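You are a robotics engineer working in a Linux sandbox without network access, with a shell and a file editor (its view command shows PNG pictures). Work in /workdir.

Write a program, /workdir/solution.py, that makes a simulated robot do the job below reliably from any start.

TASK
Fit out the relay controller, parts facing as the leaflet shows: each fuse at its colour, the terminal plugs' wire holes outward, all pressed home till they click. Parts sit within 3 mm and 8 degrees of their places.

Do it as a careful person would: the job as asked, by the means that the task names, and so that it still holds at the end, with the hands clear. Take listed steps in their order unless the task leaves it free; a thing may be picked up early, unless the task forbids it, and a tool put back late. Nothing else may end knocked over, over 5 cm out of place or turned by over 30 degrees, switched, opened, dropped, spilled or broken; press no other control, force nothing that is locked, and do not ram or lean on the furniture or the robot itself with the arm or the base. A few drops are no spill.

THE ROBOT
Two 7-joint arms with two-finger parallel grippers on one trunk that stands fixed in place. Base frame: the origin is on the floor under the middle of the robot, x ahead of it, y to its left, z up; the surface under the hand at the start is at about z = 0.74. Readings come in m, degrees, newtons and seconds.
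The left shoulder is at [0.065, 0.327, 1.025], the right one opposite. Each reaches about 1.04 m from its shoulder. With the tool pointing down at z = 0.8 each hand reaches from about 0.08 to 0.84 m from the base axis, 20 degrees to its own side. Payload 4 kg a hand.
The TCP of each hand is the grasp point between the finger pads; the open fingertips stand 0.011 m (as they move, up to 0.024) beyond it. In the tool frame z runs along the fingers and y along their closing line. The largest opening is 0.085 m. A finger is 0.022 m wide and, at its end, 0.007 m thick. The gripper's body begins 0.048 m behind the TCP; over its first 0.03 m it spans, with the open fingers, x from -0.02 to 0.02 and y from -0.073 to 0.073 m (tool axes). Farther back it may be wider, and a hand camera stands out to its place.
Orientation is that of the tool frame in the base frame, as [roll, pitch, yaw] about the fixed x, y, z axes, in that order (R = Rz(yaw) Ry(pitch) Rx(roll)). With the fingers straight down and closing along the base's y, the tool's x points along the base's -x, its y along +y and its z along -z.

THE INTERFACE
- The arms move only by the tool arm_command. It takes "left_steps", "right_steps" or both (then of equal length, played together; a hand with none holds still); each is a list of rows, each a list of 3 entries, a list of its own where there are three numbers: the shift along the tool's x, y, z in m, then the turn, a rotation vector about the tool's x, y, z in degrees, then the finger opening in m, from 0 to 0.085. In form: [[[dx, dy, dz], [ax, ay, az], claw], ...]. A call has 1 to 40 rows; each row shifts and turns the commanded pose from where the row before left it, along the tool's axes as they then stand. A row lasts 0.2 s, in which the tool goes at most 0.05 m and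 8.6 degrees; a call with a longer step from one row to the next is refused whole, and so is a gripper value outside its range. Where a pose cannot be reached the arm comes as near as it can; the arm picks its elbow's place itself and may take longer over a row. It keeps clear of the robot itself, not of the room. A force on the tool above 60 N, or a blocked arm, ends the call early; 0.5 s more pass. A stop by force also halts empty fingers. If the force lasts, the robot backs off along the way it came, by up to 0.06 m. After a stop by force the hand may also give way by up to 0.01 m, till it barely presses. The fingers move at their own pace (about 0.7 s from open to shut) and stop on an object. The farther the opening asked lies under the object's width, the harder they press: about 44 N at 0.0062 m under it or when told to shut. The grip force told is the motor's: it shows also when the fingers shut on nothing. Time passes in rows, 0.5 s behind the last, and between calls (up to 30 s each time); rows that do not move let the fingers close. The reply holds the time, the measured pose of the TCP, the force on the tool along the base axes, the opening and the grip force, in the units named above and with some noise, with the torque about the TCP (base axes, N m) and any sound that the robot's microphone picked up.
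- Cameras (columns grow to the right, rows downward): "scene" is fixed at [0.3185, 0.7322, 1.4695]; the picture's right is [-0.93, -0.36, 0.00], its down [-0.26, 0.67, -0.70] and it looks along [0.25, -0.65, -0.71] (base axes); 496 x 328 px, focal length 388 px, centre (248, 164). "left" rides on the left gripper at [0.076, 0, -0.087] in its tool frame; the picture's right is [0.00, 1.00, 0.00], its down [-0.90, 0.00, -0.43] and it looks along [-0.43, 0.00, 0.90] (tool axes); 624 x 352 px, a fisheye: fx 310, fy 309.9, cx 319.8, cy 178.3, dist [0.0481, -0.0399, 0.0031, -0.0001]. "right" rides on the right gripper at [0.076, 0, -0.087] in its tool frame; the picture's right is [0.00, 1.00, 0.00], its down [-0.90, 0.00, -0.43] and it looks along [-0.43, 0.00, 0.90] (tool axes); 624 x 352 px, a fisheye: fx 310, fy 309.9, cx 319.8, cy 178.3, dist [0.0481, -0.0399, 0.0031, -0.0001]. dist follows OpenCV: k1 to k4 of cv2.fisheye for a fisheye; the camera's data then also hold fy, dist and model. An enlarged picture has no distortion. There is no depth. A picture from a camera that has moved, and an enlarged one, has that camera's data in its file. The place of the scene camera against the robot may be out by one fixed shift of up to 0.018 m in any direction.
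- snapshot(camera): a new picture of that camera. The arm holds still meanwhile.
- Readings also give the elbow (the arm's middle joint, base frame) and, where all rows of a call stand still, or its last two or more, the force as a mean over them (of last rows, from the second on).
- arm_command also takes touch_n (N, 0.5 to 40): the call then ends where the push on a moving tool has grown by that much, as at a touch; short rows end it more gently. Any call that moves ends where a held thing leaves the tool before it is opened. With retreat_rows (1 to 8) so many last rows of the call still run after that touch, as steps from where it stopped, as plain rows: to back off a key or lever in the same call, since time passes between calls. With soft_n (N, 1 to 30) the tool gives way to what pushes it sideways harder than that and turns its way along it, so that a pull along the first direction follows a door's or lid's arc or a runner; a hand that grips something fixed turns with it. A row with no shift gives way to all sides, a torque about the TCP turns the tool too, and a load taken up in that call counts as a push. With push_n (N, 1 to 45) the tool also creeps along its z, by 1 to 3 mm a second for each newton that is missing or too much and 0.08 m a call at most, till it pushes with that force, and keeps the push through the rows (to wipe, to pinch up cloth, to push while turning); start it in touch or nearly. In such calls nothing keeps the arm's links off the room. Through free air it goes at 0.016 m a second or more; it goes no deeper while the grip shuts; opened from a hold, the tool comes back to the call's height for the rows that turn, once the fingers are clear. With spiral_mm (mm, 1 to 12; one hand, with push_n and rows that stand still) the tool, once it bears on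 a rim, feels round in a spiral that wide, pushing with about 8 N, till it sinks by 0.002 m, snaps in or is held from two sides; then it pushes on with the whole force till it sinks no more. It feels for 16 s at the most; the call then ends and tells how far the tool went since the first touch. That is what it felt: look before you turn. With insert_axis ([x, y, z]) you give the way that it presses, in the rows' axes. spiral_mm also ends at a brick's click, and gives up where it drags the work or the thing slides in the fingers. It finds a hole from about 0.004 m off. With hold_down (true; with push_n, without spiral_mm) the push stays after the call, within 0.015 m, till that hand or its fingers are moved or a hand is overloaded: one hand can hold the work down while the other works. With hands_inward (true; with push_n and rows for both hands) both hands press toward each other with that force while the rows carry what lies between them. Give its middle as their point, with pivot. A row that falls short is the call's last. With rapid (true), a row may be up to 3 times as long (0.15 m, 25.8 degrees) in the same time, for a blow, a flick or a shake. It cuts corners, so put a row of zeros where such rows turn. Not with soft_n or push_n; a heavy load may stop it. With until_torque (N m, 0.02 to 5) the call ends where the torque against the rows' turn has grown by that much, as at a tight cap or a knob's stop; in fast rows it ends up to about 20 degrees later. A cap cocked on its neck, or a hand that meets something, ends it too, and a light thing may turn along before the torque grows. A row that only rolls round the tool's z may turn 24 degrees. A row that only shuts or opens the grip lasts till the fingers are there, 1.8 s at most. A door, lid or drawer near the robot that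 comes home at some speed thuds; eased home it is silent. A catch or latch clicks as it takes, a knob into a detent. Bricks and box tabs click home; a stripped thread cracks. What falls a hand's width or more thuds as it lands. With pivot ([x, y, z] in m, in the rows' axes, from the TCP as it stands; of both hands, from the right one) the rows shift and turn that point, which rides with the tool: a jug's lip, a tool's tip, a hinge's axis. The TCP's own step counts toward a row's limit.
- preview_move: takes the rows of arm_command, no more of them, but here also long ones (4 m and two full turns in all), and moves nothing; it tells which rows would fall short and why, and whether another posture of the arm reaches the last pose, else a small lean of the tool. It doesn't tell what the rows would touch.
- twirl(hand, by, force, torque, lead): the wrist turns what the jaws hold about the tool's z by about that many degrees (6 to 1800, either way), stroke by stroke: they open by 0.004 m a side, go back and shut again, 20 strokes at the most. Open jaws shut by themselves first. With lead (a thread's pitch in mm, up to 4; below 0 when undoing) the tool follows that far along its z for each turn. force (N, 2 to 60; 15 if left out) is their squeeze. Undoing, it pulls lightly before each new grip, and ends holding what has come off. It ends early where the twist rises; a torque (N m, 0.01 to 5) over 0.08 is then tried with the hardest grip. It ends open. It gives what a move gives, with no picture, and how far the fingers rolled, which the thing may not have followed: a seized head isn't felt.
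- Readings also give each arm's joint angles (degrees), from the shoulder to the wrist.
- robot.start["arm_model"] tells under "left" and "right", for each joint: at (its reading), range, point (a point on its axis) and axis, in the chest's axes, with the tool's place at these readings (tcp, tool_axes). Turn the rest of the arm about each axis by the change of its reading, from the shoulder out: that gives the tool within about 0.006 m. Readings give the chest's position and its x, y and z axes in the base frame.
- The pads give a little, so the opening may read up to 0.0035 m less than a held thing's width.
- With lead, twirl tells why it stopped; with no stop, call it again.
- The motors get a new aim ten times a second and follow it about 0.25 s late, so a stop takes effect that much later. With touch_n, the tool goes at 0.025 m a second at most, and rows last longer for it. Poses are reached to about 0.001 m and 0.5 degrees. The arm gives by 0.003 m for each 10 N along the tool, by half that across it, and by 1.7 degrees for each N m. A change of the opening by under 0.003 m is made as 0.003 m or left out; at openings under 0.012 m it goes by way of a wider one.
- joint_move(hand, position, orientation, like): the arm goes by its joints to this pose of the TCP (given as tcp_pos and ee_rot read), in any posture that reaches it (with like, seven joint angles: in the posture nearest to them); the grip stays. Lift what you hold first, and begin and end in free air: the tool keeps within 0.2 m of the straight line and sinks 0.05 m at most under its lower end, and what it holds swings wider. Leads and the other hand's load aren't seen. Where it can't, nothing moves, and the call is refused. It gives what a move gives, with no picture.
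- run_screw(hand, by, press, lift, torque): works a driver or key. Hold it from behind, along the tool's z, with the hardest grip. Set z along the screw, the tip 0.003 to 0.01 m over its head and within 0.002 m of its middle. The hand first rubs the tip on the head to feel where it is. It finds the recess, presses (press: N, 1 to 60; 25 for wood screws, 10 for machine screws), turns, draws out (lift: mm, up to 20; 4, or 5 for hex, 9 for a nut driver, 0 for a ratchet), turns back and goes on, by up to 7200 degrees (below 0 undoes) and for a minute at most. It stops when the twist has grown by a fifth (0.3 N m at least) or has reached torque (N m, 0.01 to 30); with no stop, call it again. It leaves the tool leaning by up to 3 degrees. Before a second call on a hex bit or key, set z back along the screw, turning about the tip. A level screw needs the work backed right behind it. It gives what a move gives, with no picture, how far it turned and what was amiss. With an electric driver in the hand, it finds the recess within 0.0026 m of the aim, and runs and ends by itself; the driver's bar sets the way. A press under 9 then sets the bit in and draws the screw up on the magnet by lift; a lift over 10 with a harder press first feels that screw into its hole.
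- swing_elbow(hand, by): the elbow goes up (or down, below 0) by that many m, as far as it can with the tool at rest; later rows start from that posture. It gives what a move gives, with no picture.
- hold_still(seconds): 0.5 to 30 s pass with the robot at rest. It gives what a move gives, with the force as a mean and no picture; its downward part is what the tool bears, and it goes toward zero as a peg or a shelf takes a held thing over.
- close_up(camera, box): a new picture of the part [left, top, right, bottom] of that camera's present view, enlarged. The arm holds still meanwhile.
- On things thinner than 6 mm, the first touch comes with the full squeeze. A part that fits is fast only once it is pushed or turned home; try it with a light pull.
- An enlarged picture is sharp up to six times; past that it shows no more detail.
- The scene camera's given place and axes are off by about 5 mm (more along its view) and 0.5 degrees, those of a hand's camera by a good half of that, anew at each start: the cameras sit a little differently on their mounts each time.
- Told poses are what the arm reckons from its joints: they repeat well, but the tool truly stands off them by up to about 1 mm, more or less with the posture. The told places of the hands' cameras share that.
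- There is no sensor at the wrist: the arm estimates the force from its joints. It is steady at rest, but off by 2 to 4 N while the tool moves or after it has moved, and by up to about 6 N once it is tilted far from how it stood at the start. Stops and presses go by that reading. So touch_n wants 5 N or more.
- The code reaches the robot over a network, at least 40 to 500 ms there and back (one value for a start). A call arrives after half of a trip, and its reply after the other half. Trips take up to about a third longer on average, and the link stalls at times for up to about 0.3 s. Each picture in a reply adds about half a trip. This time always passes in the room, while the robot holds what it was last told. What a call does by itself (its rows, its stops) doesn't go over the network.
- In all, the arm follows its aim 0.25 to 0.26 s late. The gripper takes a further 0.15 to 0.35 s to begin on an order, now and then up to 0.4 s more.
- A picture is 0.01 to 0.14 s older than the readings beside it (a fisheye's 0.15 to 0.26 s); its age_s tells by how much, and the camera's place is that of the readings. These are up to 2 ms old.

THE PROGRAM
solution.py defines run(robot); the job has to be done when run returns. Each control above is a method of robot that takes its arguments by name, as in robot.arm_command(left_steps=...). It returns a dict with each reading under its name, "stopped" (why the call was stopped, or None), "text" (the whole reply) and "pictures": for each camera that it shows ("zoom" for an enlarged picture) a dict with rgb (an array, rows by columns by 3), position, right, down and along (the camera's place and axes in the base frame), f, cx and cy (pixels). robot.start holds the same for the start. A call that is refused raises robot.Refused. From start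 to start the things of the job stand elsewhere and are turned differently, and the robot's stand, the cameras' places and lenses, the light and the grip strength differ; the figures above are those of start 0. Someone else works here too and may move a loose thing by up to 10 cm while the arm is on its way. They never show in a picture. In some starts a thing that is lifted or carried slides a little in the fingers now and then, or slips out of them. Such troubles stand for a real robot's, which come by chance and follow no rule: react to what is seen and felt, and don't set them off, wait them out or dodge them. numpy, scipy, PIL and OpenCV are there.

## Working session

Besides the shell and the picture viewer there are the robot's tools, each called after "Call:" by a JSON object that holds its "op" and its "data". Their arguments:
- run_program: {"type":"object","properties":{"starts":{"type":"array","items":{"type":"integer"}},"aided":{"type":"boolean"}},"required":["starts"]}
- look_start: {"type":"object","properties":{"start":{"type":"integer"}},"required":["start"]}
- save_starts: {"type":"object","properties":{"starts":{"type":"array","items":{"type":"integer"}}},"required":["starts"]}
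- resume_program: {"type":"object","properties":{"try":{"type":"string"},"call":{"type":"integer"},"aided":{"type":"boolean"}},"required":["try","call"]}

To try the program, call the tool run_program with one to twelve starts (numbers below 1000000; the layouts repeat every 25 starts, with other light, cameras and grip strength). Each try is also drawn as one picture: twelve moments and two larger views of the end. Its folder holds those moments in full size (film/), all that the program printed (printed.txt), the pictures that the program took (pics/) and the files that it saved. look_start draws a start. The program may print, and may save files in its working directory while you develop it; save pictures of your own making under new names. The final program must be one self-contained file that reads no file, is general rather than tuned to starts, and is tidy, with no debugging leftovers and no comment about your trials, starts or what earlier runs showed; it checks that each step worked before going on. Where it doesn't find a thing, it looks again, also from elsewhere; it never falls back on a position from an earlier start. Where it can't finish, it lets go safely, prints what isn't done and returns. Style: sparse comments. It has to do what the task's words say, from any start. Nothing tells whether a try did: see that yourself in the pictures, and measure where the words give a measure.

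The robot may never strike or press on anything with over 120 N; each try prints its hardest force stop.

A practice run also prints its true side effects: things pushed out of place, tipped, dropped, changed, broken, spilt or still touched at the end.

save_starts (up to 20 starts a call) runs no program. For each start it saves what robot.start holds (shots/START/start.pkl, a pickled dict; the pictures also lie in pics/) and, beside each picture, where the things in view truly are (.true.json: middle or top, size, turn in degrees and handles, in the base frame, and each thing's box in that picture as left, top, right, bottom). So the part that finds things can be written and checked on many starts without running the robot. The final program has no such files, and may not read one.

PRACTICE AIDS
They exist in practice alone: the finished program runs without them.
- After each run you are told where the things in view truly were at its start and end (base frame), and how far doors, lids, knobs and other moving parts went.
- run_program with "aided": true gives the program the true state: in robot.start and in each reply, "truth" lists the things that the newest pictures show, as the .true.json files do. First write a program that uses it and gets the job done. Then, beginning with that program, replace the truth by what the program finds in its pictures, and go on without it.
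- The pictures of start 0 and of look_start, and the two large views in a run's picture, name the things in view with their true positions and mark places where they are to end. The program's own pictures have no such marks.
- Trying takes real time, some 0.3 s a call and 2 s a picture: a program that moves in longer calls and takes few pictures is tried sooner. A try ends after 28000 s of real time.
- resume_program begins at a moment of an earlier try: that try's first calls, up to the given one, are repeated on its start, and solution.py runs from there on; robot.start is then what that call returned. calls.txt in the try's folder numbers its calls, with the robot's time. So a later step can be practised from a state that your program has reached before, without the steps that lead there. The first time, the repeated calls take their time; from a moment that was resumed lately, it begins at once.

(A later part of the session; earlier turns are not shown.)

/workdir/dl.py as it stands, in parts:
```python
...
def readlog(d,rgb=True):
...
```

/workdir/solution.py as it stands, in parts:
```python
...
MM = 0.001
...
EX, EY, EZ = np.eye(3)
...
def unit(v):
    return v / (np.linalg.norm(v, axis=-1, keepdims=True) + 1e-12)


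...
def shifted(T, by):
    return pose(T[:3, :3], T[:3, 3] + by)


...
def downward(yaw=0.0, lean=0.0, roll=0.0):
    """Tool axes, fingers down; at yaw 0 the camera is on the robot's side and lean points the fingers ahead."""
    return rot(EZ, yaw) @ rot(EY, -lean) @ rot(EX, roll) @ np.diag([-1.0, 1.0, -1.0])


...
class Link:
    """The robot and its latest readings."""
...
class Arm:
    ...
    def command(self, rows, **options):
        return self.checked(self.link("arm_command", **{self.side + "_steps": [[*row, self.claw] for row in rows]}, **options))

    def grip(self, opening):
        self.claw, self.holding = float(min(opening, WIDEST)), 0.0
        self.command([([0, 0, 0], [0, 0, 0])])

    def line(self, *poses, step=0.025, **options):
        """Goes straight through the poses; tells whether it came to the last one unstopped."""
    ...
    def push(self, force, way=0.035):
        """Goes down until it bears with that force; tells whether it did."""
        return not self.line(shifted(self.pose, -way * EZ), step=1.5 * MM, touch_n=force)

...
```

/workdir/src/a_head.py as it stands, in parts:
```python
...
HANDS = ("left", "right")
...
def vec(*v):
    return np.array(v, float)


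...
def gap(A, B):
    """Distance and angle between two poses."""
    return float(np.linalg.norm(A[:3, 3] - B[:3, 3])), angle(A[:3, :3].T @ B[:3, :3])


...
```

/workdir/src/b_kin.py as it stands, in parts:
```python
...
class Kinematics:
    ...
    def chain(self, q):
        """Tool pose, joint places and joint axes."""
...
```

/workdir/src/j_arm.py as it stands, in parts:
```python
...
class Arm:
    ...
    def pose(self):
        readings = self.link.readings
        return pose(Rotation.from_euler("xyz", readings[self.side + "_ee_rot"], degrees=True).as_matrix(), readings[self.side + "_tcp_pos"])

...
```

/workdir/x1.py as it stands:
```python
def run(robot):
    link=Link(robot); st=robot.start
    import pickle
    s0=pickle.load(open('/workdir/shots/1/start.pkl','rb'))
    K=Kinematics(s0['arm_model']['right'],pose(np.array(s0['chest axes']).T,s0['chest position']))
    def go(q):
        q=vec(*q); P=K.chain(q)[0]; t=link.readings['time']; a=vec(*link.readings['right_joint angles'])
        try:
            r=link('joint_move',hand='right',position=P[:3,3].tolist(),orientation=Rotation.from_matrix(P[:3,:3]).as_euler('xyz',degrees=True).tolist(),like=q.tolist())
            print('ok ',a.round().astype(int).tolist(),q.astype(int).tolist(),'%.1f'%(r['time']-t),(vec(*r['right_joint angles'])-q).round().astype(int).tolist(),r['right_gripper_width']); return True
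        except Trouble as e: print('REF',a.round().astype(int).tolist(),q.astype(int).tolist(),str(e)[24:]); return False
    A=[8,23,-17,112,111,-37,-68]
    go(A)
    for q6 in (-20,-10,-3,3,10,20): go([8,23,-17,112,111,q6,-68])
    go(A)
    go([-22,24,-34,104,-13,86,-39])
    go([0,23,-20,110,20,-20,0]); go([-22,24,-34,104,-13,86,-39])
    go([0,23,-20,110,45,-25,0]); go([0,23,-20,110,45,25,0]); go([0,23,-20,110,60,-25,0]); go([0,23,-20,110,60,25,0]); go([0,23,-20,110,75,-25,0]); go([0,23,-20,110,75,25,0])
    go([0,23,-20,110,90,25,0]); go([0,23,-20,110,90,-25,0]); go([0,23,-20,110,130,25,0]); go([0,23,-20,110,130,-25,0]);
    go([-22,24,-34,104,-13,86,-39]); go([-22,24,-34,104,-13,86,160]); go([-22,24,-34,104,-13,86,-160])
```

Call:
{"op": "resume_program", "data": {"try": "013_start1", "call": 60, "aided": true}}

```text
start 1: the program ran to its end; ended at 203 s after 24 calls; force stops 0; side effects: none; picture: runs/015_start1/film.png
truly, at the start (base frame, m): red fuse middle [0.541, 0.221, 0.742], turned -61.0 degrees; blue fuse middle [0.514, 0.329, 0.742], turned 7.0 degrees; yellow fuse middle [0.606, 0.118, 0.742], turned 153.0 degrees; green fuse middle [0.609, 0.193, 0.742], turned 172.0 degrees; green terminal plug middle [0.399, 0.286, 0.746], turned -70.0 degrees; green terminal plug middle [0.409, 0.152, 0.756], turned -118.0 degrees; green terminal plug middle [0.386, 0.11, 0.756], turned -118.0 degrees; green terminal plug middle [0.524, 0.108, 0.746], turned -11.0 degrees; blue display module middle [0.731, -0.344, 0.749], turned -171.0 degrees; purple control module middle [0.66, -0.26, 0.749], turned 73.0 degrees; red radio module middle [0.444, -0.123, 0.754], turned 7.0 degrees; white knob middle [0.497, -0.351,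 0.748], turned 83.0 degrees; orange relay middle [0.715, 0.35, 0.75], turned -128.0 degrees; orange relay middle [0.823, 0.224, 0.75], turned -1.0 degrees; orange relay middle [0.737, 0.24, 0.75], turned -145.0 degrees; orange relay middle [0.66, 0.044, 0.751], turned 20.0 degrees
truly, at the end (base frame, m): red fuse middle [0.693, -0.215, 0.742], turned -68.0 degrees; blue fuse middle [0.514, 0.329, 0.742], turned 7.0 degrees; yellow fuse middle [0.606, 0.118, 0.742], turned 153.0 degrees; green fuse middle [0.609, 0.193, 0.742], turned 172.0 degrees; green terminal plug middle [0.399, 0.286, 0.746], turned -70.0 degrees; green terminal plug middle [0.409, 0.152, 0.756], turned -118.0 degrees; green terminal plug middle [0.386, 0.11, 0.756], turned -118.0 degrees; green terminal plug middle [0.524, 0.108, 0.746], turned -11.0 degrees; blue display module middle [0.731, -0.344, 0.749], turned -171.0 degrees; purple control module middle [0.66, -0.26, 0.749], turned 73.0 degrees; red radio module middle [0.444, -0.123, 0.754], turned 7.0 degrees; white knob middle [0.497, -0.351, 0.748], turned 83.0 degrees; orange relay middle [0.715, 0.35, 0.75], turned -128.0 degrees; orange relay middle [0.823, 0.224, 0.75], turned -1.0 degrees; orange relay middle [0.737, 0.24, 0.75], turned -145.0 degrees; orange relay middle [0.66, 0.044, 0.751], turned 20.0 degrees
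REF [46, 54, -23, 100, -51, -51, 39] [8, 23, -17, 112, 111, -37, -68] it found no way there; nothing moved
REF [46, 54, -23, 100, -51, -51, 39] [8, 23, -17, 112, 111, -20, -68] it found no way there; nothing moved
REF [46, 54, -23, 100, -51, -51, 39] [8, 23, -17, 112, 111, -10, -68] it found no way there; nothing moved
REF [46, 54, -23, 100, -51, -51, 39] [8, 23, -17, 112, 111, -3, -68] it found no way there; nothing moved
REF [46, 54, -23, 100, -51, -51, 39] [8, 23, -17, 112, 111, 3, -68] it found no way there; nothing moved
REF [46, 54, -23, 100, -51, -51, 39] [8, 23, -17, 112, 111, 10, -68] it found no way there; nothing moved
REF [46, 54, -23, 100, -51, -51, 39] [8, 23, -17, 112, 111, 20, -68] it found no way there; nothing moved
REF [46, 54, -23, 100, -51, -51, 39] [8, 23, -17, 112, 111, -37, -68] it found no way there; nothing moved
REF [46, 54, -23, 100, -51, -51, 39] [-22, 24, -34, 104, -13, 86, -39] it found no way there; nothing moved
ok  [46, 54, -23, 100, -51, -51, 39] [0, 23, -20, 110, 20, -20, 0] 8.5 [-2, 0, -2, 0, -1, 0, 1] 0.019
ok  [-2, 23, -22, 110, 19, -20, 1] [-22, 24, -34, 104, -13, 86, -39] 8.3 [1, 0, 1, 0, 0, 0, 0] 0.019
ok  [-21, 24, -33, 104, -13, 86, -39] [0, 23, -20, 110, 45, -25, 0] 9.5 [0, 0, 0, 0, -1, 0, 0] 0.019
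ok  [0, 23, -20, 110, 44, -25, 0] [0, 23, -20, 110, 45, 25, 0] 3.5 [1, 0, 2, 0, 0, 0, 0] 0.019
ok  [1, 23, -18, 110, 44, 25, 0] [0, 23, -20, 110, 60, -25, 0] 1.6 [0, 0, 1, 0, -16, 46, 2] 0.0
ok  [0, 23, -19, 110, 44, 22, 2] [0, 23, -20, 110, 60, 25, 0] 1.8 [1, 0, 2, 0, 0, -1, 0] 0.0
ok  [1, 23, -18, 110, 60, 24, 0] [0, 23, -20, 110, 75, -25, 0] 3.5 [-1, 0, -2, 0, 0, 1, 0] 0.0
ok  [-1, 23, -22, 110, 75, -24, 0] [0, 23, -20, 110, 75, 25, 0] 3.5 [1, 0, 1, 0, 0, -1, 0] 0.0
ok  [1, 23, -19, 110, 75, 24, 0] [0, 23, -20, 110, 90, 25, 0] 1.8 [1, 0, 1, 0, -1, 0, 0] 0.0
ok  [1, 23, -19, 110, 89, 24, 0] [0, 23, -20, 110, 90, -25, 0] 3.5 [0, 0, 0, 0, 0, 0, 0] 0.0
ok  [0, 23, -20, 110, 90, -25, 0] [0, 23, -20, 110, 130, 25, 0] 3.6 [0, 0, 0, 0, 0, 0, 0] 0.0
ok  [0, 23, -20, 110, 130, 25, 0] [0, 23, -20, 110, 130, -25, 0] 3.6 [2, 0, 2, 0, -1, 0, 0] 0.0
ok  [2, 23, -18, 110, 129, -25, 0] [-22, 24, -34, 104, -13, 86, -39] 8.2 [1, -1, 2, 0, -1, 0, 1] 0.0
ok  [-21, 23, -32, 104, -14, 86, -38] [-22, 24, -34, 104, -13, 86, 160] 11.0 [-1, 0, -1, 0, 0, 0, -1] 0.0
ok  [-23, 24, -35, 104, -13, 86, 159] [-22, 24, -34, 104, -13, 86, -160] 16.9 [3, -1, 4, 0, -1, 0, 2] 0.0
```

```bash
cd /workdir && cat > t13.py <<'E'
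exec(open('/workdir/dl.py').read())
rows=[]
for d in sys.argv[1:]:
    L=readlog('/workdir/runs/'+d,False); st=L[0][2]
    K={h:Kinematics(st['arm_model'][h],pose(np.array(st['chest axes']).T,st['chest position'])) for h in HANDS}; last=st
    for i,(n,k,o) in enumerate(L):
        if n=='joint_move' and isinstance(o,dict):
            h=k['hand']; a=vec(*last[h+'_joint angles']); b=vec(*k['like'])
            Ts=[K[h].chain(q)[0] for q in np.linspace(a,b,40)]
            g=gap(Ts[0],Ts[-1]); ln=np.sum([gap(x,y) for x,y in zip(Ts,Ts[1:])],0)
            rows.append((last[h+'_finger_force']>5,np.abs(a-b).max(),o['time']-last['time'],*g,*ln,i,a[5]*b[5]<0))
        if isinstance(o,dict) and 'left_tcp_pos' in o: last=o
rows.sort()
for r in rows:
    if r[0] and r[1]>45 : print('%d dq %3.0f t %4.1f (lin %4.1f) d %.2f a %3.0f path %.2f %3.0f #%d %d'%(r[0],r[1],r[2],r[1]/20+1.1,*r[3:]))
E
python3 t13.py 013_start3 | paste - - | cut -c1-150; grep -o 'joint_move.*' runs/013_start3/calls.txt | head -2; python3 - <<'E'
exec(open('/workdir/dl.py').read())
L=readlog('/workdir/runs/013_start3',False)
print(L[185][2]['text'][-600:])
E
```

```text
1 dq  45 t  3.1 (lin  3.4) d 0.13 a  78 path 0.13  78 #440 0	1 dq  46 t  2.9 (lin  3.4) d 0.06 a  64 path 0.07  65 #269 0
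1 dq  46 t  2.9 (lin  3.4) d 0.22 a   5 path 0.23   5 #122 0	1 dq  51 t  3.2 (lin  3.6) d 0.06 a  64 path 0.08  64 #261 0
1 dq  51 t  4.4 (lin  3.7) d 0.18 a  93 path 0.20  93 #265 0	1 dq  51 t  4.5 (lin  3.7) d 0.19 a  93 path 0.21  93 #257 0
1 dq  55 t  4.3 (lin  3.8) d 0.16 a  93 path 0.20  94 #273 0	1 dq  55 t  3.6 (lin  3.8) d 0.28 a  69 path 0.29  69 #1040 0
1 dq  57 t  4.3 (lin  3.9) d 0.20 a  93 path 0.22  93 #255 0	1 dq  57 t  3.5 (lin  3.9) d 0.12 a  32 path 0.12  33 #271 0
1 dq  58 t  3.3 (lin  4.0) d 0.21 a  48 path 0.21  48 #686 0	1 dq  59 t  3.7 (lin  4.0) d 0.16 a  77 path 0.19  78 #441 1
1 dq  62 t  4.8 (lin  4.2) d 0.28 a  67 path 0.35  74 #154 0	1 dq  63 t  4.0 (lin  4.3) d 0.22 a  45 path 0.22  45 #309 0
1 dq  68 t  4.0 (lin  4.5) d 0.23 a  12 path 0.24  12 #284 0	1 dq  69 t  3.8 (lin  4.5) d 0.23 a  12 path 0.24  12 #285 0
1 dq  73 t  4.4 (lin  4.7) d 0.32 a  60 path 0.32  61 #495 0	1 dq  78 t  4.7 (lin  5.0) d 0.34 a  49 path 0.36  51 #186 0
1 dq  78 t  5.5 (lin  5.0) d 0.23 a  33 path 0.32  44 #1043 1	1 dq  79 t  5.0 (lin  5.0) d 0.36 a  67 path 0.39  69 #151 0
1 dq  79 t  6.2 (lin  5.1) d 0.06 a  53 path 0.14  57 #494 1	1 dq  83 t  7.1 (lin  5.3) d 0.29 a 119 path 0.35 121 #282 0
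1 dq  88 t  6.1 (lin  5.5) d 0.11 a  58 path 0.18  61 #185 1	1 dq  93 t  5.5 (lin  5.7) d 0.15 a  88 path 0.16  88 #956 0
1 dq  93 t  5.5 (lin  5.8) d 0.10 a  98 path 0.10  99 #955 0	1 dq  98 t  5.1 (lin  6.0) d 0.41 a  23 path 0.44  24 #933 0
1 dq 103 t  6.0 (lin  6.2) d 0.25 a  95 path 0.25  95 #716 0	1 dq 156 t  8.7 (lin  8.9) d 0.39 a 171 path 0.40 190 #1014 0
1 dq 161 t  9.9 (lin  9.1) d 0.09 a 171 path 0.09 171 #388 0	1 dq 212 t 13.3 (lin 11.7) d 0.24 a 171 path 0.25 194 #745 0
1 dq 222 t 12.8 (lin 12.2) d 0.13 a 169 path 0.15 174 #777 0	1 dq 259 t 13.8 (lin 14.0) d 0.11 a  89 path 0.11 271 #465 0
joint_move
joint_move
, 1.4]
left_ft_torque: [0.12, 0.1, 0.14]
left_gripper_width: 0.0848
left_finger_force: 0.1
left_joint angles: [-96.0, 42.6, -112.1, 112.2, 38.8, 87.6, 155.1]
left_elbow: [0.017, 0.6071, 1.3388]
right_tcp_pos: [0.3647, 0.2719, 0.9088]
right_ee_rot: [-147.6, -15.0, 14.5]
right_force: [-1.0, -1.0, -1.6]
right_ft_torque: [0.42, -0.12, -0.3]
right_gripper_width: 0.0187
right_finger_force: 31.3
right_joint angles: [52.8, 38.7, -5.8, 89.5, -30.1, 22.5, -12.5]
right_elbow: [0.2231, -0.1242, 1.3541]
chest position: [-0.0001, 0.0001, 1.025]
chest axes: [[1.0, 0.0, 0.0], [0.0, 1.0, 0.0], [0.0, 0.0, 1.0]]
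```

```bash
cd /workdir && python3 lg.py 013_start3 103 111 | cut -c1-140; python3 - <<'E'
s=open('/workdir/x1.py').read()
s=s[:s.index("    A=[")].replace('right','left').replace('shots/1/','shots/3/')
s+='''    def B(q5,q6,q7=0,q1=0,q2=23,q3=-20,q4=110): return go([q1,q2,q3,q4,q5,q6,q7])
    B(10,50,60); B(20,25)
    for q5 in (45,60,75,90,111,130):
        B(q5,25); B(q5,-25) and B(q5,25)
    B(46,24,-29,-21,31,-55,109); B(111,-37,-68,8,23,-17,112); B(46,24,-29,-21,31,-55,109); B(20,25); B(20,-20); B(111,-37,-68,8,23,-17,112); B(46,24,-29,-21,31,-55,109)
    B(80,-8,-50,-6,27,-35,110); B(46,24,-29,-21,31,-55,109)
'''
open('/workdir/x1.py','w').write(s)
E
cat src/*.py x1.py > solution.py
```

```text
58 103.5 arm_co l {'touch_n': 8} n14 c15 p[579.8 231.2 782. ] r[-179.8    0.4  -89. ] F[-0.8 -0.4  0.8] w14.3
59 104.8 arm_co l  n1 c0 p[579.8 231.2 782. ] r[-179.8    0.4  -89. ] F[-0.8 -0.4  0.8] w5.7
60 106.5 arm_co l {'touch_n': 15} n5 c0 p[580.1 231.  796.1] r[-179.7    0.4  -89. ] F[-0.5  0.3 -1.4] w5.7
61 107.9 arm_co l  n4 c0 p[579.5 231.6 875. ] r[179.6  -0.2 -89. ] F[-0.5 -0.6 -2.1] w5.7
62 109.5 joint_ l  p[551.6  78.3 870.4] r[-179.8    0.3  -90.5] F[-0.6  0.6  0.2] w5.7
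64 110.6 close_ l  078_zoom.png
```

Call:
{"op": "resume_program", "data": {"try": "013_start3", "call": 61, "aided": true}}

```text
start 3: the program ran to its end; ended at 167 s after 26 calls; force stops 0; side effects: relay fuse0 is still touched; picture: runs/016_start3/film.png
truly, at the start (base frame, m): red fuse middle [0.58, 0.231, 0.754], turned -90.0 degrees; blue fuse middle [0.739, 0.298, 0.742], turned -110.0 degrees; yellow fuse middle [0.625, 0.161, 0.742], turned -65.0 degrees; green fuse middle [0.555, 0.168, 0.742], turned -165.0 degrees; green terminal plug middle [0.437, 0.276, 0.746], turned -138.0 degrees; green terminal plug middle [0.505, 0.279, 0.756], turned -90.0 degrees; green terminal plug middle [0.539, 0.226, 0.746], turned -68.0 degrees; green terminal plug middle [0.418, 0.087, 0.746], turned 103.0 degrees; blue display module middle [0.527, -0.246, 0.749], turned -65.0 degrees; purple control module middle [0.655, -0.448, 0.749], turned -90.0 degrees; red radio module middle [0.715, -0.109, 0.754], turned -138.0 degrees; white knob middle [0.731, -0.018, 0.748], turned -155.0 degrees; orange relay middle [0.624, 0.327, 0.75], turned 77.0 degrees; orange relay middle [0.793, 0.257, 0.75], turned -67.0 degrees; orange relay middle [0.709, 0.112, 0.75], turned -106.0 degrees; orange relay middle [0.794, 0.175, 0.75], turned 40.0 degrees
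truly, at the end (base frame, m): red fuse middle [0.46, -0.061, 0.98], turned -79.0 degrees; blue fuse middle [0.739, 0.298, 0.742], turned -110.0 degrees; yellow fuse middle [0.625, 0.161, 0.742], turned -65.0 degrees; green fuse middle [0.555, 0.168, 0.742], turned -165.0 degrees; green terminal plug middle [0.437, 0.276, 0.746], turned -138.0 degrees; green terminal plug middle [0.505, 0.279, 0.756], turned -90.0 degrees; green terminal plug middle [0.539, 0.226, 0.746], turned -68.0 degrees; green terminal plug middle [0.418, 0.087, 0.746], turned 103.0 degrees; blue display module middle [0.527, -0.246, 0.749], turned -65.0 degrees; purple control module middle [0.655, -0.448, 0.749], turned -90.0 degrees; red radio module middle [0.715, -0.109, 0.754], turned -138.0 degrees; white knob middle [0.731, -0.018, 0.748], turned -155.0 degrees; orange relay middle [0.624, 0.327, 0.75], turned 77.0 degrees; orange relay middle [0.793, 0.257, 0.75], turned -67.0 degrees; orange relay middle [0.709, 0.112, 0.75], turned -106.0 degrees; orange relay middle [0.794, 0.175, 0.75], turned 40.0 degrees
ok  [0, 23, -20, 110, 10, 50, 60] [0, 23, -20, 110, 20, 25, 0] 3.8 [0, 0, 0, 0, -1, 0, 1] 0.0057
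ok  [0, 23, -20, 110, 19, 25, 1] [0, 23, -20, 110, 45, 25, 0] 2.0 [2, 0, 2, 0, -2, -1, 2] 0.0057
ok  [2, 23, -18, 110, 43, 24, 2] [0, 23, -20, 110, 45, -25, 0] 3.3 [-1, 0, -1, 0, 0, 0, 0] 0.0057
ok  [-1, 23, -21, 110, 45, -25, 0] [0, 23, -20, 110, 45, 25, 0] 3.3 [1, 0, 1, 0, 0, -1, 0] 0.0057
ok  [1, 23, -19, 110, 44, 24, 0] [0, 23, -20, 110, 60, 25, 0] 1.5 [1, 0, 2, 0, -2, 0, 1] 0.0057
ok  [1, 23, -18, 110, 58, 25, 1] [0, 23, -20, 110, 60, -25, 0] 3.5 [-1, 0, -1, 0, 0, 0, 1] 0.0057
ok  [-1, 23, -21, 110, 60, -25, 1] [0, 23, -20, 110, 60, 25, 0] 3.6 [2, 0, 2, 0, -2, -1, 2] 0.0057
ok  [2, 23, -18, 110, 58, 24, 2] [0, 23, -20, 110, 75, 25, 0] 1.5 [1, 0, 2, 0, 0, 0, -1] 0.0057
REF [1, 23, -18, 110, 76, 24, -1] [0, 23, -20, 110, 75, -25, 0] it found no way there; nothing moved
ok  [1, 23, -18, 110, 76, 24, -1] [0, 23, -20, 110, 90, 25, 0] 1.7 [1, 0, 2, 0, 0, -1, 0] 0.0057
REF [1, 23, -18, 110, 90, 24, 0] [0, 23, -20, 110, 90, -25, 0] it found no way there; nothing moved
ok  [1, 23, -18, 110, 90, 24, 0] [0, 23, -20, 110, 111, 25, 0] 2.1 [0, 0, 0, 0, -1, 0, 1] 0.0057
REF [0, 23, -20, 110, 110, 25, 1] [0, 23, -20, 110, 111, -25, 0] it found no way there; nothing moved
ok  [0, 23, -20, 110, 110, 25, 1] [0, 23, -20, 110, 130, 25, 0] 1.9 [0, 0, -1, 0, 1, 0, -1] 0.0057
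ok  [0, 23, -21, 110, 131, 26, -1] [0, 23, -20, 110, 130, -25, 0] 3.4 [0, 0, 0, 0, 0, 0, 0] 0.0057
ok  [0, 23, -20, 110, 130, -25, 0] [0, 23, -20, 110, 130, 25, 0] 3.4 [0, 0, 0, 0, 0, 0, 0] 0.0057
ok  [0, 23, -20, 110, 130, 25, 0] [-21, 31, -55, 109, 46, 24, -29] 9.4 [0, 0, 0, 0, 0, 0, 0] 0.0057
REF [-21, 31, -55, 109, 46, 24, -28] [8, 23, -17, 112, 111, -37, -68] it found no way there; nothing moved
ok  [-21, 31, -55, 109, 46, 24, -28] [-21, 31, -55, 109, 46, 24, -29] 0.9 [0, 0, 0, 0, 0, 0, 0] 0.0057
ok  [-21, 31, -55, 109, 46, 24, -28] [0, 23, -20, 110, 20, 25, 0] 2.4 [1, 0, 1, 0, -1, 0, 1] 0.0057
ok  [1, 23, -19, 110, 19, 25, 1] [0, 23, -20, 110, 20, -20, 0] 3.0 [0, 0, 0, 0, -1, 0, 1] 0.0057
ok  [0, 23, -20, 110, 19, -20, 1] [8, 23, -17, 112, 111, -37, -68] 5.6 [0, 0, 1, 0, 0, -1, 0] 0.0057
REF [8, 23, -16, 112, 111, -38, -68] [-21, 31, -55, 109, 46, 24, -29] it found no way there; nothing moved
REF [8, 23, -16, 112, 111, -38, -68] [-6, 27, -35, 110, 80, -8, -50] it found no way there; nothing moved
REF [8, 23, -16, 112, 111, -38, -68] [-21, 31, -55, 109, 46, 24, -29] it found no way there; nothing moved
```

```bash
cd /workdir && cat > x2.py <<'E'
def run(robot):
    link=Link(robot); arm=Arm.__new__(Arm); arm.link=link; arm.side='right'; arm.claw=0.0; arm.holding=0
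    T0=arm.pose
    def tr():
        r=link('close_up',camera='right',box=[250,150,400,300]); t=[t for t in r['truth'] if 'red fuse' in t['name']][0]; return t['centre'],t['tilt']
    for dx,dy in ((0,0),(-2.5,0),(-1.5,0),(-0.8,0),(0.8,0),(1.5,0),(2.5,0),(0,-2),(0,-1),(0,1),(0,2),(0,0)):
        arm.line(shifted(T0,vec(dx,dy,0)*MM)); a=arm.pose; arm.push(6)
        print(dx,dy,((a[:3,3]-T0[:3,3])/MM).round(1),((arm.pose[:3,3]-T0[:3,3])/MM).round(1),link.readings['right_force'],tr(),link.clicks)
        arm.line(shifted(arm.pose,6*MM*EZ))
    arm.line(T0)
    d=(-T0[2,:3]*1*MM).tolist()
    for i in range(24):
        r=arm.command([(d,[0,0,0]),([0,0,0],[0,0,0])])
        print(i+1,((arm.pose[:3,3]-T0[:3,3])/MM).round(1),r['right_force'],link.clicks,tr() if i%3==2 else '')
        if link.clicks: break
    print(tr()); arm.grip(0.03)
E
cat src/*.py x2.py > solution.py
```

```text
(no output)
```

Call:
{"op": "resume_program", "data": {"try": "013_start1", "call": 70, "aided": true}}

```text
start 1: the program ran to its end; ended at 230 s after 83 calls; force stops 0; side effects: none; picture: runs/017_start1/film.png
truly, at the start (base frame, m): red fuse middle [0.541, 0.221, 0.742], turned -61.0 degrees; blue fuse middle [0.514, 0.329, 0.742], turned 7.0 degrees; yellow fuse middle [0.606, 0.118, 0.742], turned 153.0 degrees; green fuse middle [0.609, 0.193, 0.742], turned 172.0 degrees; green terminal plug middle [0.399, 0.286, 0.746], turned -70.0 degrees; green terminal plug middle [0.409, 0.152, 0.756], turned -118.0 degrees; green terminal plug middle [0.386, 0.11, 0.756], turned -118.0 degrees; green terminal plug middle [0.524, 0.108, 0.746], turned -11.0 degrees; blue display module middle [0.731, -0.344, 0.749], turned -171.0 degrees; purple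 control module middle [0.66, -0.26, 0.749], turned 73.0 degrees; red radio module middle [0.444, -0.123, 0.754], turned 7.0 degrees; white knob middle [0.497, -0.351, 0.748], turned 83.0 degrees; orange relay middle [0.715, 0.35, 0.75], turned -128.0 degrees; orange relay middle [0.823, 0.224, 0.75], turned -1.0 degrees; orange relay middle [0.737, 0.24, 0.75], turned -145.0 degrees; orange relay middle [0.66, 0.044, 0.751], turned 20.0 degrees
truly, at the end (base frame, m): red fuse middle [0.559, 0.038, 0.759], turned 96.0 degrees; blue fuse middle [0.514, 0.329, 0.742], turned 7.0 degrees; yellow fuse middle [0.606, 0.118, 0.742], turned 153.0 degrees; green fuse middle [0.609, 0.193, 0.742], turned 172.0 degrees; green terminal plug middle [0.399, 0.286, 0.746], turned -70.0 degrees; green terminal plug middle [0.409, 0.152, 0.756], turned -118.0 degrees; green terminal plug middle [0.386, 0.11, 0.756], turned -118.0 degrees; green terminal plug middle [0.524, 0.108, 0.746], turned -11.0 degrees; blue display module middle [0.731, -0.344, 0.749], turned -171.0 degrees; purple control module middle [0.66, -0.26, 0.749], turned 73.0 degrees; red radio module middle [0.444, -0.123, 0.754], turned 7.0 degrees; white knob middle [0.497, -0.351, 0.748], turned 83.0 degrees; orange relay middle [0.715, 0.35, 0.75], turned -128.0 degrees; orange relay middle [0.823, 0.224, 0.75], turned -1.0 degrees; orange relay middle [0.737, 0.24, 0.75], turned -145.0 degrees; orange relay middle [0.66, 0.044, 0.751], turned 20.0 degrees
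0 0 [-0.1  0.2 -0.1] [ 0.9  0.4 -2.4] [-0.1, 0.3, 0.4] ([0.553, 0.028, 0.771], 2) 0
-2.5 0 [-2.4  0.3 -1.2] [-2.1  0.9 -2.5] [-0.2, 0.1, -0.3] ([0.55, 0.029, 0.77], 2) 0
-1.5 0 [-1.  -0.3  0.2] [-1.2  0.  -2.9] [-0.1, -0.5, 0.7] ([0.551, 0.028, 0.77], 4) 0
-0.8 0 [-1.1 -0.4  0. ] [-0.9  0.  -2.9] [-0.1, 0.1, 0.9] ([0.551, 0.028, 0.77], 5) 0
0.8 0 [1.2 0.3 0.5] [ 1.8  0.2 -2.5] [0.0, 0.3, -1.4] ([0.554, 0.028, 0.771], 4) 0
1.5 0 [ 2.  -1.1 -1.4] [ 1.8 -0.3 -2.5] [0.3, 1.5, -0.8] ([0.554, 0.028, 0.771], 4) 0
2.5 0 [ 1.9 -1.3 -1. ] [ 2.5 -1.1 -2.5] [-0.2, 1.1, -0.9] ([0.554, 0.027, 0.771], 4) 0
0 -2 [-0.5 -2.   0. ] [ 0.  -1.9 -2.6] [0.9, 1.6, -1.1] ([0.552, 0.026, 0.771], 4) 0
0 -1 [-0.4 -0.8 -0.5] [-0.6 -0.3 -3.2] [0.0, 0.2, -0.1] ([0.551, 0.028, 0.77], 7) 0
0 1 [ 0.2  1.1 -0.1] [ 0.3  1.  -2.5] [-0.4, 0.5, 1.6] ([0.551, 0.029, 0.771], 8) 0
0 2 [-0.4  1.4 -0.3] [ 0.4  1.7 -2.5] [-0.3, 0.8, 0.5] ([0.551, 0.03, 0.77], 9) 0
0 0 [-0.5  0.7  0.3] [ 0.3  0.8 -2.3] [0.6, 0.7, 0.7] ([0.551, 0.029, 0.771], 9) 0
1 [-0.3  0.1 -0.5] [-0.3, -0.2, -0.6] 0 
2 [-0.4  0.1 -1.3] [0.0, -0.7, -0.8] 0 
3 [ 0.1  0.1 -1.4] [-0.1, -0.8, 1.1] 0 ([0.551, 0.028, 0.771], 8)
4 [ 0.2  0.2 -2.8] [0.3, -0.3, 2.1] 0 
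5 [ 0.1  0.1 -3.4] [0.0, 0.3, 3.1] 0 
6 [ 0.1  0.1 -3.5] [0.0, 0.2, 3.1] 0 ([0.551, 0.028, 0.77], 8)
7 [ 0.1  0.2 -3.7] [-0.6, 0.1, 5.0] 0 
8 [ 0.   0.2 -3.8] [-1.2, -0.2, 6.7] 0 
9 [-0.1  0.4 -4. ] [-1.7, -0.6, 8.3] 0 ([0.551, 0.028, 0.769], 8)
10 [-0.1  0.3 -4.2] [-2.2, -1.1, 9.6] 0 
11 [-0.1  0.3 -4.3] [-2.2, -1.2, 9.9] 0 
12 [-0.1  0.2 -4.5] [-2.7, -1.6, 11.3] 0 ([0.551, 0.028, 0.769], 8)
13 [ 0.3  0.2 -5.5] [-3.2, -2.4, 11.3] 0 
14 [ 0.5  0.3 -5.8] [-3.6, -2.6, 12.4] 0 
15 [ 0.6  0.1 -6. ] [-3.7, -2.4, 13.2] 0 ([0.552, 0.028, 0.768], 11)
16 [ 0.6  0.1 -6. ] [-3.2, -1.6, 13.3] 0 
17 [ 0.9  0.1 -6.2] [-3.2, -1.9, 14.4] 0 
18 [ 1.7  0.2 -6.8] [-3.3, -2.2, 15.4] 0 ([0.552, 0.028, 0.768], 14)
19 [ 1.9  0.3 -7. ] [-3.0, -2.9, 15.9] 0 
20 [ 2.3  0.2 -8. ] [-2.5, -3.2, 16.7] 0 
21 [ 2.1  0.3 -8.5] [-1.6, -2.5, 16.5] 0 ([0.552, 0.028, 0.767], 16)
22 [ 2.5  0.2 -9.6] [-2.5, -2.3, 17.3] 0 
23 [  2.5   0.  -10.7] [-1.5, -3.0, 17.8] 0 
24 [  2.5   0.  -11.1] [-1.7, -2.5, 17.8] 0 ([0.552, 0.028, 0.767], 17)
([0.552, 0.028, 0.767], 17)
```

```bash
cd /workdir && python3 lg.py 013_start3 113 126 "red fuse"| cut -c1-170; cat > x2.py <<'E'
def run(robot):
    link=Link(robot); arm=Arm.__new__(Arm); arm.link=link; arm.side='left'; arm.claw=0.0; arm.holding=0
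    T0=arm.pose
    def tr():
        r=link('close_up',camera='left',box=[250,150,400,300]); t=[t for t in r['truth'] if 'red fuse' in t['name']][0]; return t['centre'],t['tilt']
    def curve(dx,dy,limit):
        arm.line(shifted(T0,vec(dx,dy,-1)*MM)); out=[]
        d=(-T0[2,:3]*1.0*MM).tolist()
        for i in range(30):
            r=arm.command([(d,[0,0,0]),([0,0,0],[0,0,0])]); F=r['left_force']; p=((arm.pose[:3,3]-T0[:3,3])/MM)
            out.append('%.1f:%.0f'%(p[2],F[2]))
            if F[2]>limit or link.clicks: break
        print(dx,dy,p.round(1),F,tr(),link.clicks,' '.join(out))
        if not link.clicks: arm.command([((T0[2,:3]*(i+1)/4*MM).tolist(),[0,0,0])]*4)
    for dx,dy in ((-3,0),(-2,0),(-1.2,0),(-0.6,0),(0,0),(0.6,0),(1.2,0),(2,0),(3,0),(0,-2.5),(0,-1.2),(0,1.2),(0,2.5)): curve(dx,dy,7)
    curve(0,0,25); arm.grip(0.03)
E
cat src/*.py x2.py > solution.py
```

```text
67 113.9 arm_co l  n4 c0 p[548.6  76.9 809. ] r[179.8   7.  -90.1] F[-1.  -0.6  0.6] w5.7
69 115.0 close_ l  083_zoom.png [549.  80. 781.] y-90.0 t7
70 116.4 arm_co l  n1 c0 p[549.7  76.7 800.8] r[179.7   5.1 -90. ] F[-0.5  0.1  0.3] w5.7
71 118.1 arm_co l {'touch_n': 7} n24 c0 p[549.9  76.6 798.5] r[179.8   5.2 -90. ] F[-0.6  0.1  1.5] w5.7 ST stopped in row 5 (left hand): the force on the too
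72 121.7 arm_co l {'push_n': 14, 'spiral_mm': 3} n3 c0 p[549.8  75.5 792.5] r[180.    5.1 -89.8] F[-0.3  0.1  1.7] w5.7 HEARD snap ST stopped in row 3 (left hand): it san
73 123.1 arm_co l  n1 c12 p[549.8  75.5 792.5] r[180.    5.1 -89.7] F[-0.5  0.1  1.3] w12.0
74 124.9 arm_co l  n6 c12 p[549.6  71.7 862.7] r[-179.9    5.   -89.8] F[-1.  -0.2 -0.9] w12.0
76 126.0 close_ l  092_zoom.png [550.  78. 765.] y-90.0 t4
```

```bash
cd /workdir && sed -i 's/^    T0=arm.pose$/    T0=pose(downward(90),(0.5500,0.0785,0.8005)); arm.line(shifted(T0,4*MM*EZ),T0)/' x2.py && python3 -c "
exec(open('/workdir/dl.py').read())
print(Rotation.from_matrix(downward(90)).as_euler('xyz',degrees=True))" && cat src/*.py x2.py > solution.py
```

```text
[-180.    0.  -90.]
```

Call:
{"op": "resume_program", "data": {"try": "013_start3", "call": 67, "aided": true}}

```text
start 3: the program ran to its end; ended at 240 s after 133 calls; force stops 0; side effects: none; picture: runs/018_start3/film.png
truly, at the start (base frame, m): red fuse middle [0.58, 0.231, 0.754], turned -90.0 degrees; blue fuse middle [0.739, 0.298, 0.742], turned -110.0 degrees; yellow fuse middle [0.625, 0.161, 0.742], turned -65.0 degrees; green fuse middle [0.555, 0.168, 0.742], turned -165.0 degrees; green terminal plug middle [0.437, 0.276, 0.746], turned -138.0 degrees; green terminal plug middle [0.505, 0.279, 0.756], turned -90.0 degrees; green terminal plug middle [0.539, 0.226, 0.746], turned -68.0 degrees; green terminal plug middle [0.418, 0.087, 0.746], turned 103.0 degrees; blue display module middle [0.527, -0.246, 0.749], turned -65.0 degrees; purple control module middle [0.655, -0.448, 0.749], turned -90.0 degrees; red radio module middle [0.715, -0.109, 0.754], turned -138.0 degrees; white knob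 middle [0.731, -0.018, 0.748], turned -155.0 degrees; orange relay middle [0.624, 0.327, 0.75], turned 77.0 degrees; orange relay middle [0.793, 0.257, 0.75], turned -67.0 degrees; orange relay middle [0.709, 0.112, 0.75], turned -106.0 degrees; orange relay middle [0.794, 0.175, 0.75], turned 40.0 degrees
truly, at the end (base frame, m): red fuse middle [0.55, 0.078, 0.764], turned -90.0 degrees; blue fuse middle [0.739, 0.298, 0.742], turned -110.0 degrees; yellow fuse middle [0.625, 0.161, 0.742], turned -65.0 degrees; green fuse middle [0.555, 0.168, 0.742], turned -165.0 degrees; green terminal plug middle [0.437, 0.276, 0.746], turned -138.0 degrees; green terminal plug middle [0.505, 0.279, 0.756], turned -90.0 degrees; green terminal plug middle [0.539, 0.226, 0.746], turned -68.0 degrees; green terminal plug middle [0.418, 0.087, 0.746], turned 103.0 degrees; blue display module middle [0.527, -0.246, 0.749], turned -65.0 degrees; purple control module middle [0.655, -0.448, 0.749], turned -90.0 degrees; orange relay middle [0.624, 0.327, 0.75], turned 77.0 degrees; orange relay middle [0.793, 0.257, 0.75], turned -67.0 degrees; orange relay middle [0.709, 0.112, 0.75], turned -106.0 degrees; orange relay middle [0.794, 0.175, 0.75], turned 40.0 degrees; fuse holder middle [0.58, 0.255, 0.745], turned -90.0 degrees; plug holder middle [0.505, 0.255, 0.746], turned -90.0 degrees
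-3 0 [-2.8 -0.1 -1.8] [-1.9, 0.5, 7.9] ([0.547, 0.078, 0.771], 0) 0 -1.5:0 -1.8:2 -1.8:4 -1.8:6 -1.8:8
-2 0 [-1.8 -0.9 -2. ] [-3.3, 0.8, 8.3] ([0.548, 0.077, 0.771], 0) 0 -2.0:1 -2.0:3 -2.0:5 -2.0:6 -2.0:8
-1.2 0 [-1.3 -0.1 -3.5] [-2.7, 1.0, 8.6] ([0.549, 0.078, 0.769], 4) 0 -1.5:2 -2.0:3 -2.8:4 -3.1:5 -3.3:7 -3.2:7 -3.5:9
-0.6 0 [-0.6 -0.1 -3.4] [-2.3, 0.8, 7.1] ([0.55, 0.078, 0.769], 1) 0 -1.3:3 -1.8:3 -2.5:4 -2.8:5 -3.0:6 -3.4:7
0 0 [ 0.1  0.  -3.5] [-2.2, 1.2, 8.2] ([0.55, 0.078, 0.769], 1) 0 -1.2:2 -2.2:3 -2.7:4 -3.0:5 -3.2:7 -3.5:8
0.6 0 [ 1.1 -0.3 -3.8] [-2.0, 1.1, 7.6] ([0.551, 0.078, 0.769], 4) 0 -1.7:1 -2.4:2 -2.9:3 -3.2:4 -3.5:6 -3.5:6 -3.8:8
1.2 0 [ 1.1  0.  -3.9] [-1.8, 0.8, 7.8] ([0.551, 0.078, 0.769], 4) 0 -1.3:1 -1.8:2 -2.3:2 -3.1:4 -3.3:4 -3.5:6 -3.9:8
2 0 [ 1.6 -0.1 -3.9] [-4.5, 0.2, 7.4] ([0.551, 0.078, 0.77], 5) 0 -1.9:3 -1.9:4 -2.1:5 -3.3:6 -3.9:7
3 0 [ 1.3 -0.7 -3.7] [-4.7, 0.4, 9.2] ([0.551, 0.077, 0.77], 4) 0 -1.4:1 -2.3:4 -2.7:5 -3.1:5 -3.6:7 -3.6:7 -3.7:9
0 -2.5 [ 0.1 -2.4 -2.9] [-2.4, 0.8, 7.3] ([0.55, 0.076, 0.771], 4) 0 -1.4:1 -2.7:1 -2.9:4 -2.9:6 -2.9:7
0 -1.2 [-0.4 -2.  -2.7] [-1.5, 0.7, 7.5] ([0.549, 0.076, 0.771], 4) 0 -2.1:1 -2.7:2 -2.7:4 -2.7:6 -2.7:8
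0 1.2 [ 0.9  1.  -2.9] [-1.6, 0.7, 8.8] ([0.551, 0.079, 0.771], 3) 0 -1.7:1 -2.4:2 -2.9:3 -2.9:5 -2.9:7 -2.9:9
0 2.5 [ 0.3  2.6 -2.8] [-1.4, -0.1, 7.8] ([0.55, 0.081, 0.771], 3) 0 -2.2:2 -2.8:2 -2.8:4 -2.8:6 -2.8:8
0 0 [ 0.4 -0.3 -9.6] [-3.1, 1.8, 13.2] ([0.55, 0.078, 0.764], 2) 1 -2.2:2 -2.6:3 -3.4:5 -3.5:6 -3.5:8 -3.6:9 -3.6:11 -3.6:13 -3.7:14 -5.7:13 -6.1:14 -6.2:15 -6.5:16 -9.6:13
```

```bash
cd /workdir && cat > fin.py <<'E'
exec(open('/workdir/dl.py').read())
for d in sys.argv[1:]:
    L=readlog(glob.glob('/workdir/runs/'+d)[0],False); H={}
    for n,k,o in L:
        if isinstance(o,dict) and o.get('truth') and o['pictures']:
            for t in o['truth']:
                c=np.round(np.array(t['centre'])*1000).astype(int)
                if 762<c[2]<778 and 'holder' not in t['name']:
                    key=(t['name'],round(c[0]/12),round((c[1]+3)/14)); e=(*c.tolist(),t['yaw'],t['tilt'])
                    if key not in H or H[key][-1]!=e: H.setdefault(key,[]).append(e)
    for k,v in H.items(): print(k[0],v[-3:])
E
python3 fin.py 013_start1 013_start3 | cut -c1-150
```

```text
red fuse [(550, 27, 768, 90.0, 3), (550, 28, 764, -90.0, 1)]
green fuse [(550, -95, 765, -90.0, 1)]
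green terminal plug [(506, 28, 766, 90.0, 0)]
green terminal plug [(506, -13, 766, -91.0, 2)]
green terminal plug [(506, -54, 766, -90.0, 1)]
green terminal plug [(506, -95, 766, -90.0, 1)]
blue display module [(606, -156, 764, -89.0, 0)]
purple control module [(558, -156, 764, -90.0, 0)]
red radio module [(510, -137, 770, -90.0, 5)]
white knob [(510, -178, 770, -166.0, 0)]
orange relay [(598, 28, 775, -90.0, 2)]
orange relay [(598, -13, 775, -90.0, 1)]
orange relay [(598, -54, 775, -90.0, 1)]
orange relay [(597, -95, 775, -90.0, 2)]
red fuse [(550, 78, 765, -90.0, 4)]
blue fuse [(550, 37, 764, 90.0, 1)]
green fuse [(550, -45, 764, 90.0, 1)]
green terminal plug [(506, 78, 766, -90.0, 2)]
green terminal plug [(506, 37, 766, -90.0, 2)]
green terminal plug [(506, -4, 766, -90.0, 2)]
green terminal plug [(507, -45, 770, -90.0, 7)]
blue display module [(606, -106, 764, -90.0, 0)]
purple control module [(558, -106, 764, -90.0, 1)]
red radio module [(510, -88, 769, -91.0, 1)]
white knob [(510, -128, 770, -61.0, 0)]
orange relay [(598, 78, 775, 90.0, 2)]
orange relay [(598, 36, 775, -90.0, 3)]
orange relay [(598, -5, 776, -90.0, 4), (598, -4, 775, -90.0, 1)]
orange relay [(598, -45, 775, 90.0, 1)]
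```

```bash
cd /workdir && cat > x2.py <<'E'
def run(robot):
    link=Link(robot); arm=Arm.__new__(Arm); arm.link=link; arm.side='left'; arm.claw=0.0; arm.holding=0
    T0=pose(downward(90),(0.5500,0.0780,0.8005)); arm.line(shifted(T0,4*MM*EZ),T0)
    def tr():
        r=link('close_up',camera='left',box=[250,150,400,300]); t=[t for t in r['truth'] if 'red fuse' in t['name']][0]; return t['centre'],t['tilt']
    def show(w): print(w,((arm.pose[:3,3]-T0[:3,3])/MM).round(1),link.readings['left_force'],tr(),link.clicks)
    arm.line(shifted(T0,vec(-3,0,0)*MM)); arm.push(6); show('rim'); arm.push(10); show('rim10')
    arm.line(shifted(T0,vec(-3,0,1)*MM),T0)
    for f in (5,7,9,11): arm.push(f); show(f)
    arm.grip(0.015); show('open'); arm.line(shifted(T0,25*MM*EZ)); show('up'); arm.grip(0); 
    for f in (6,10,14,18,24,30):
        if not link.clicks: arm.push(f); show(('press',f))
    arm.line(shifted(T0,45*MM*EZ)); show('end')
E
cat src/*.py x2.py > solution.py
```

```text
(no output)
```

Call:
{"op": "resume_program", "data": {"try": "013_start3", "call": 67, "aided": true}}

```text
start 3: the program ran to its end; ended at 155 s after 34 calls; force stops 0; side effects: none; picture: runs/019_start3/film.png
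truly, at the start (base frame, m): red fuse middle [0.58, 0.231, 0.754], turned -90.0 degrees; blue fuse middle [0.739, 0.298, 0.742], turned -110.0 degrees; yellow fuse middle [0.625, 0.161, 0.742], turned -65.0 degrees; green fuse middle [0.555, 0.168, 0.742], turned -165.0 degrees; green terminal plug middle [0.437, 0.276, 0.746], turned -138.0 degrees; green terminal plug middle [0.505, 0.279, 0.756], turned -90.0 degrees; green terminal plug middle [0.539, 0.226, 0.746], turned -68.0 degrees; green terminal plug middle [0.418, 0.087, 0.746], turned 103.0 degrees; blue display module middle [0.527, -0.246, 0.749], turned -65.0 degrees; purple control module middle [0.655, -0.448, 0.749], turned -90.0 degrees; red radio module middle [0.715, -0.109, 0.754], turned -138.0 degrees; white knob middle [0.731, -0.018, 0.748], turned -155.0 degrees; orange relay middle [0.624, 0.327, 0.75], turned 77.0 degrees; orange relay middle [0.793, 0.257, 0.75], turned -67.0 degrees; orange relay middle [0.709, 0.112, 0.75], turned -106.0 degrees; orange relay middle [0.794, 0.175, 0.75], turned 40.0 degrees
truly, at the end (base frame, m): red fuse middle [0.363, 0.053, 0.742], turned -31.0 degrees; blue fuse middle [0.739, 0.298, 0.742], turned -110.0 degrees; yellow fuse middle [0.625, 0.161, 0.742], turned -65.0 degrees; green fuse middle [0.555, 0.168, 0.742], turned -165.0 degrees; green terminal plug middle [0.437, 0.276, 0.746], turned -138.0 degrees; green terminal plug middle [0.505, 0.279, 0.756], turned -90.0 degrees; green terminal plug middle [0.539, 0.226, 0.746], turned -68.0 degrees; green terminal plug middle [0.418, 0.087, 0.746], turned 103.0 degrees; blue display module middle [0.527, -0.246, 0.749], turned -65.0 degrees; purple control module middle [0.655,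 -0.448, 0.749], turned -90.0 degrees; red radio module middle [0.715, -0.109, 0.754], turned -138.0 degrees; white knob middle [0.731, -0.018, 0.748], turned -155.0 degrees; orange relay middle [0.624, 0.327, 0.75], turned 77.0 degrees; orange relay middle [0.793, 0.257, 0.75], turned -67.0 degrees; orange relay middle [0.709, 0.112, 0.75], turned -106.0 degrees; orange relay middle [0.794, 0.175, 0.75], turned 40.0 degrees
rim [-3.1 -0.3 -1.8] [-0.7, 0.1, 1.0] ([0.547, 0.077, 0.771], 1) 0
rim10 [-2.8 -0.5 -1.7] [-0.4, 0.0, 0.4] ([0.547, 0.077, 0.771], 1) 0
5 [ 0.   0.2 -2.5] [-1.3, -0.9, 1.3] ([0.55, 0.078, 0.77], 1) 0
7 [ 0.   0.1 -2.6] [-1.3, -0.1, 2.1] ([0.55, 0.078, 0.77], 1) 0
9 [ 0.   0.1 -4. ] [0.0, -0.5, -0.6] ([0.55, 0.078, 0.768], 1) 0
11 [ 0.3  0.2 -4.7] [-0.3, -0.1, 0.2] ([0.55, 0.078, 0.768], 1) 0
open [-0.7  0.3 -4.9] [-0.7, -0.1, -0.7] ([0.55, 0.078, 0.768], 0) 0
up [ 0.2 -0.4 25.4] [-1.0, -0.2, -0.2] ([0.55, 0.078, 0.768], 0) 0
('press', 6) [0.5 0.  0.6] [-1.3, 0.3, 1.5] ([0.55, 0.078, 0.768], 1) 0
('press', 10) [ 1.3 -0.6  0.4] [-1.0, 0.4, 2.0] ([0.551, 0.078, 0.768], 4) 0
('press', 14) [ 2.8 -0.7  0.6] [-1.9, 0.4, 2.3] ([0.551, 0.078, 0.768], 9) 0
('press', 18) [ 8.3 -0.7  0.1] [-0.5, 0.2, 3.8] ([0.552, 0.078, 0.768], 15) 0
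('press', 24) [ 10.4   0.1 -21.1] [1.8, 1.0, 1.7] ([0.363, 0.053, 0.742], 87) 0
('press', 30) [ 10.4  -0.4 -21.1] [2.2, 1.1, 0.6] ([0.363, 0.053, 0.742], 87) 0
end [-2.3 -0.4 44.2] [-1.1, -0.5, -1.9] ([0.363, 0.053, 0.742], 87) 0
```

```bash
cd /workdir && cat > x2.py <<'E'
def run(robot):
    link=Link(robot); arm=Arm.__new__(Arm); arm.link=link; arm.side='left'; arm.claw=0.0; arm.holding=0
    T0=pose(downward(90),(0.5500,0.0780,0.8005)); arm.line(shifted(T0,4*MM*EZ),T0)
    def tr():
        r=link('close_up',camera='left',box=[250,150,400,300]); t=[t for t in r['truth'] if 'red fuse' in t['name']][0]; return t['centre'],t['tilt']
    def show(w): print(w,((arm.pose[:3,3]-T0[:3,3])/MM).round(1),link.readings['left_force'],tr(),link.clicks)
    arm.push(10); show('in')
    arm.grip(0.015); show('open'); arm.line(shifted(T0,25*MM*EZ)); arm.grip(0); 
    T1=pose(downward(0),T0[:3,3])
    to=unit(vec(0.065-0.55,0.327-0.078,0))
    # compliance on the bare board
    for a in (0,0.15,0.3):
        P=shifted(T1,vec(0.0,0.0205,0)); arm.line(shifted(P,25*MM*EZ)); arm.line(shifted(P,-15*MM*EZ)); arm.push(5); show('board')
        A=arm.pose; d=(-EZ+a*to)*MM
        r=arm.command([((A[:3,:3].T@d*3).tolist(),[0,0,0])]*4+[([0,0,0],[0,0,0])]*3); print(a,((arm.pose[:3,3]-A[:3,3])/MM).round(1),r['left_mean force'],r['left_ft_torque'])
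        r=arm.command([((-A[:3,:3].T@d*3).tolist(),[0,0,0])]*5+[([0,0,0],[0,0,0])]*3); print('  back',((arm.pose[:3,3]-A[:3,3])/MM).round(1),r['left_mean force'])
    arm.line(shifted(P,25*MM*EZ),shifted(T1,25*MM*EZ),shifted(T1,3*MM*EZ)); show('over')
    arm.line(shifted(arm.pose,0.03*(-EZ+0.15*to)),step=2*MM,touch_n=22); show('press')
    arm.line(shifted(T1,45*MM*EZ)); show('end')
E
cat src/*.py x2.py > solution.py
```

```text
(no output)
```

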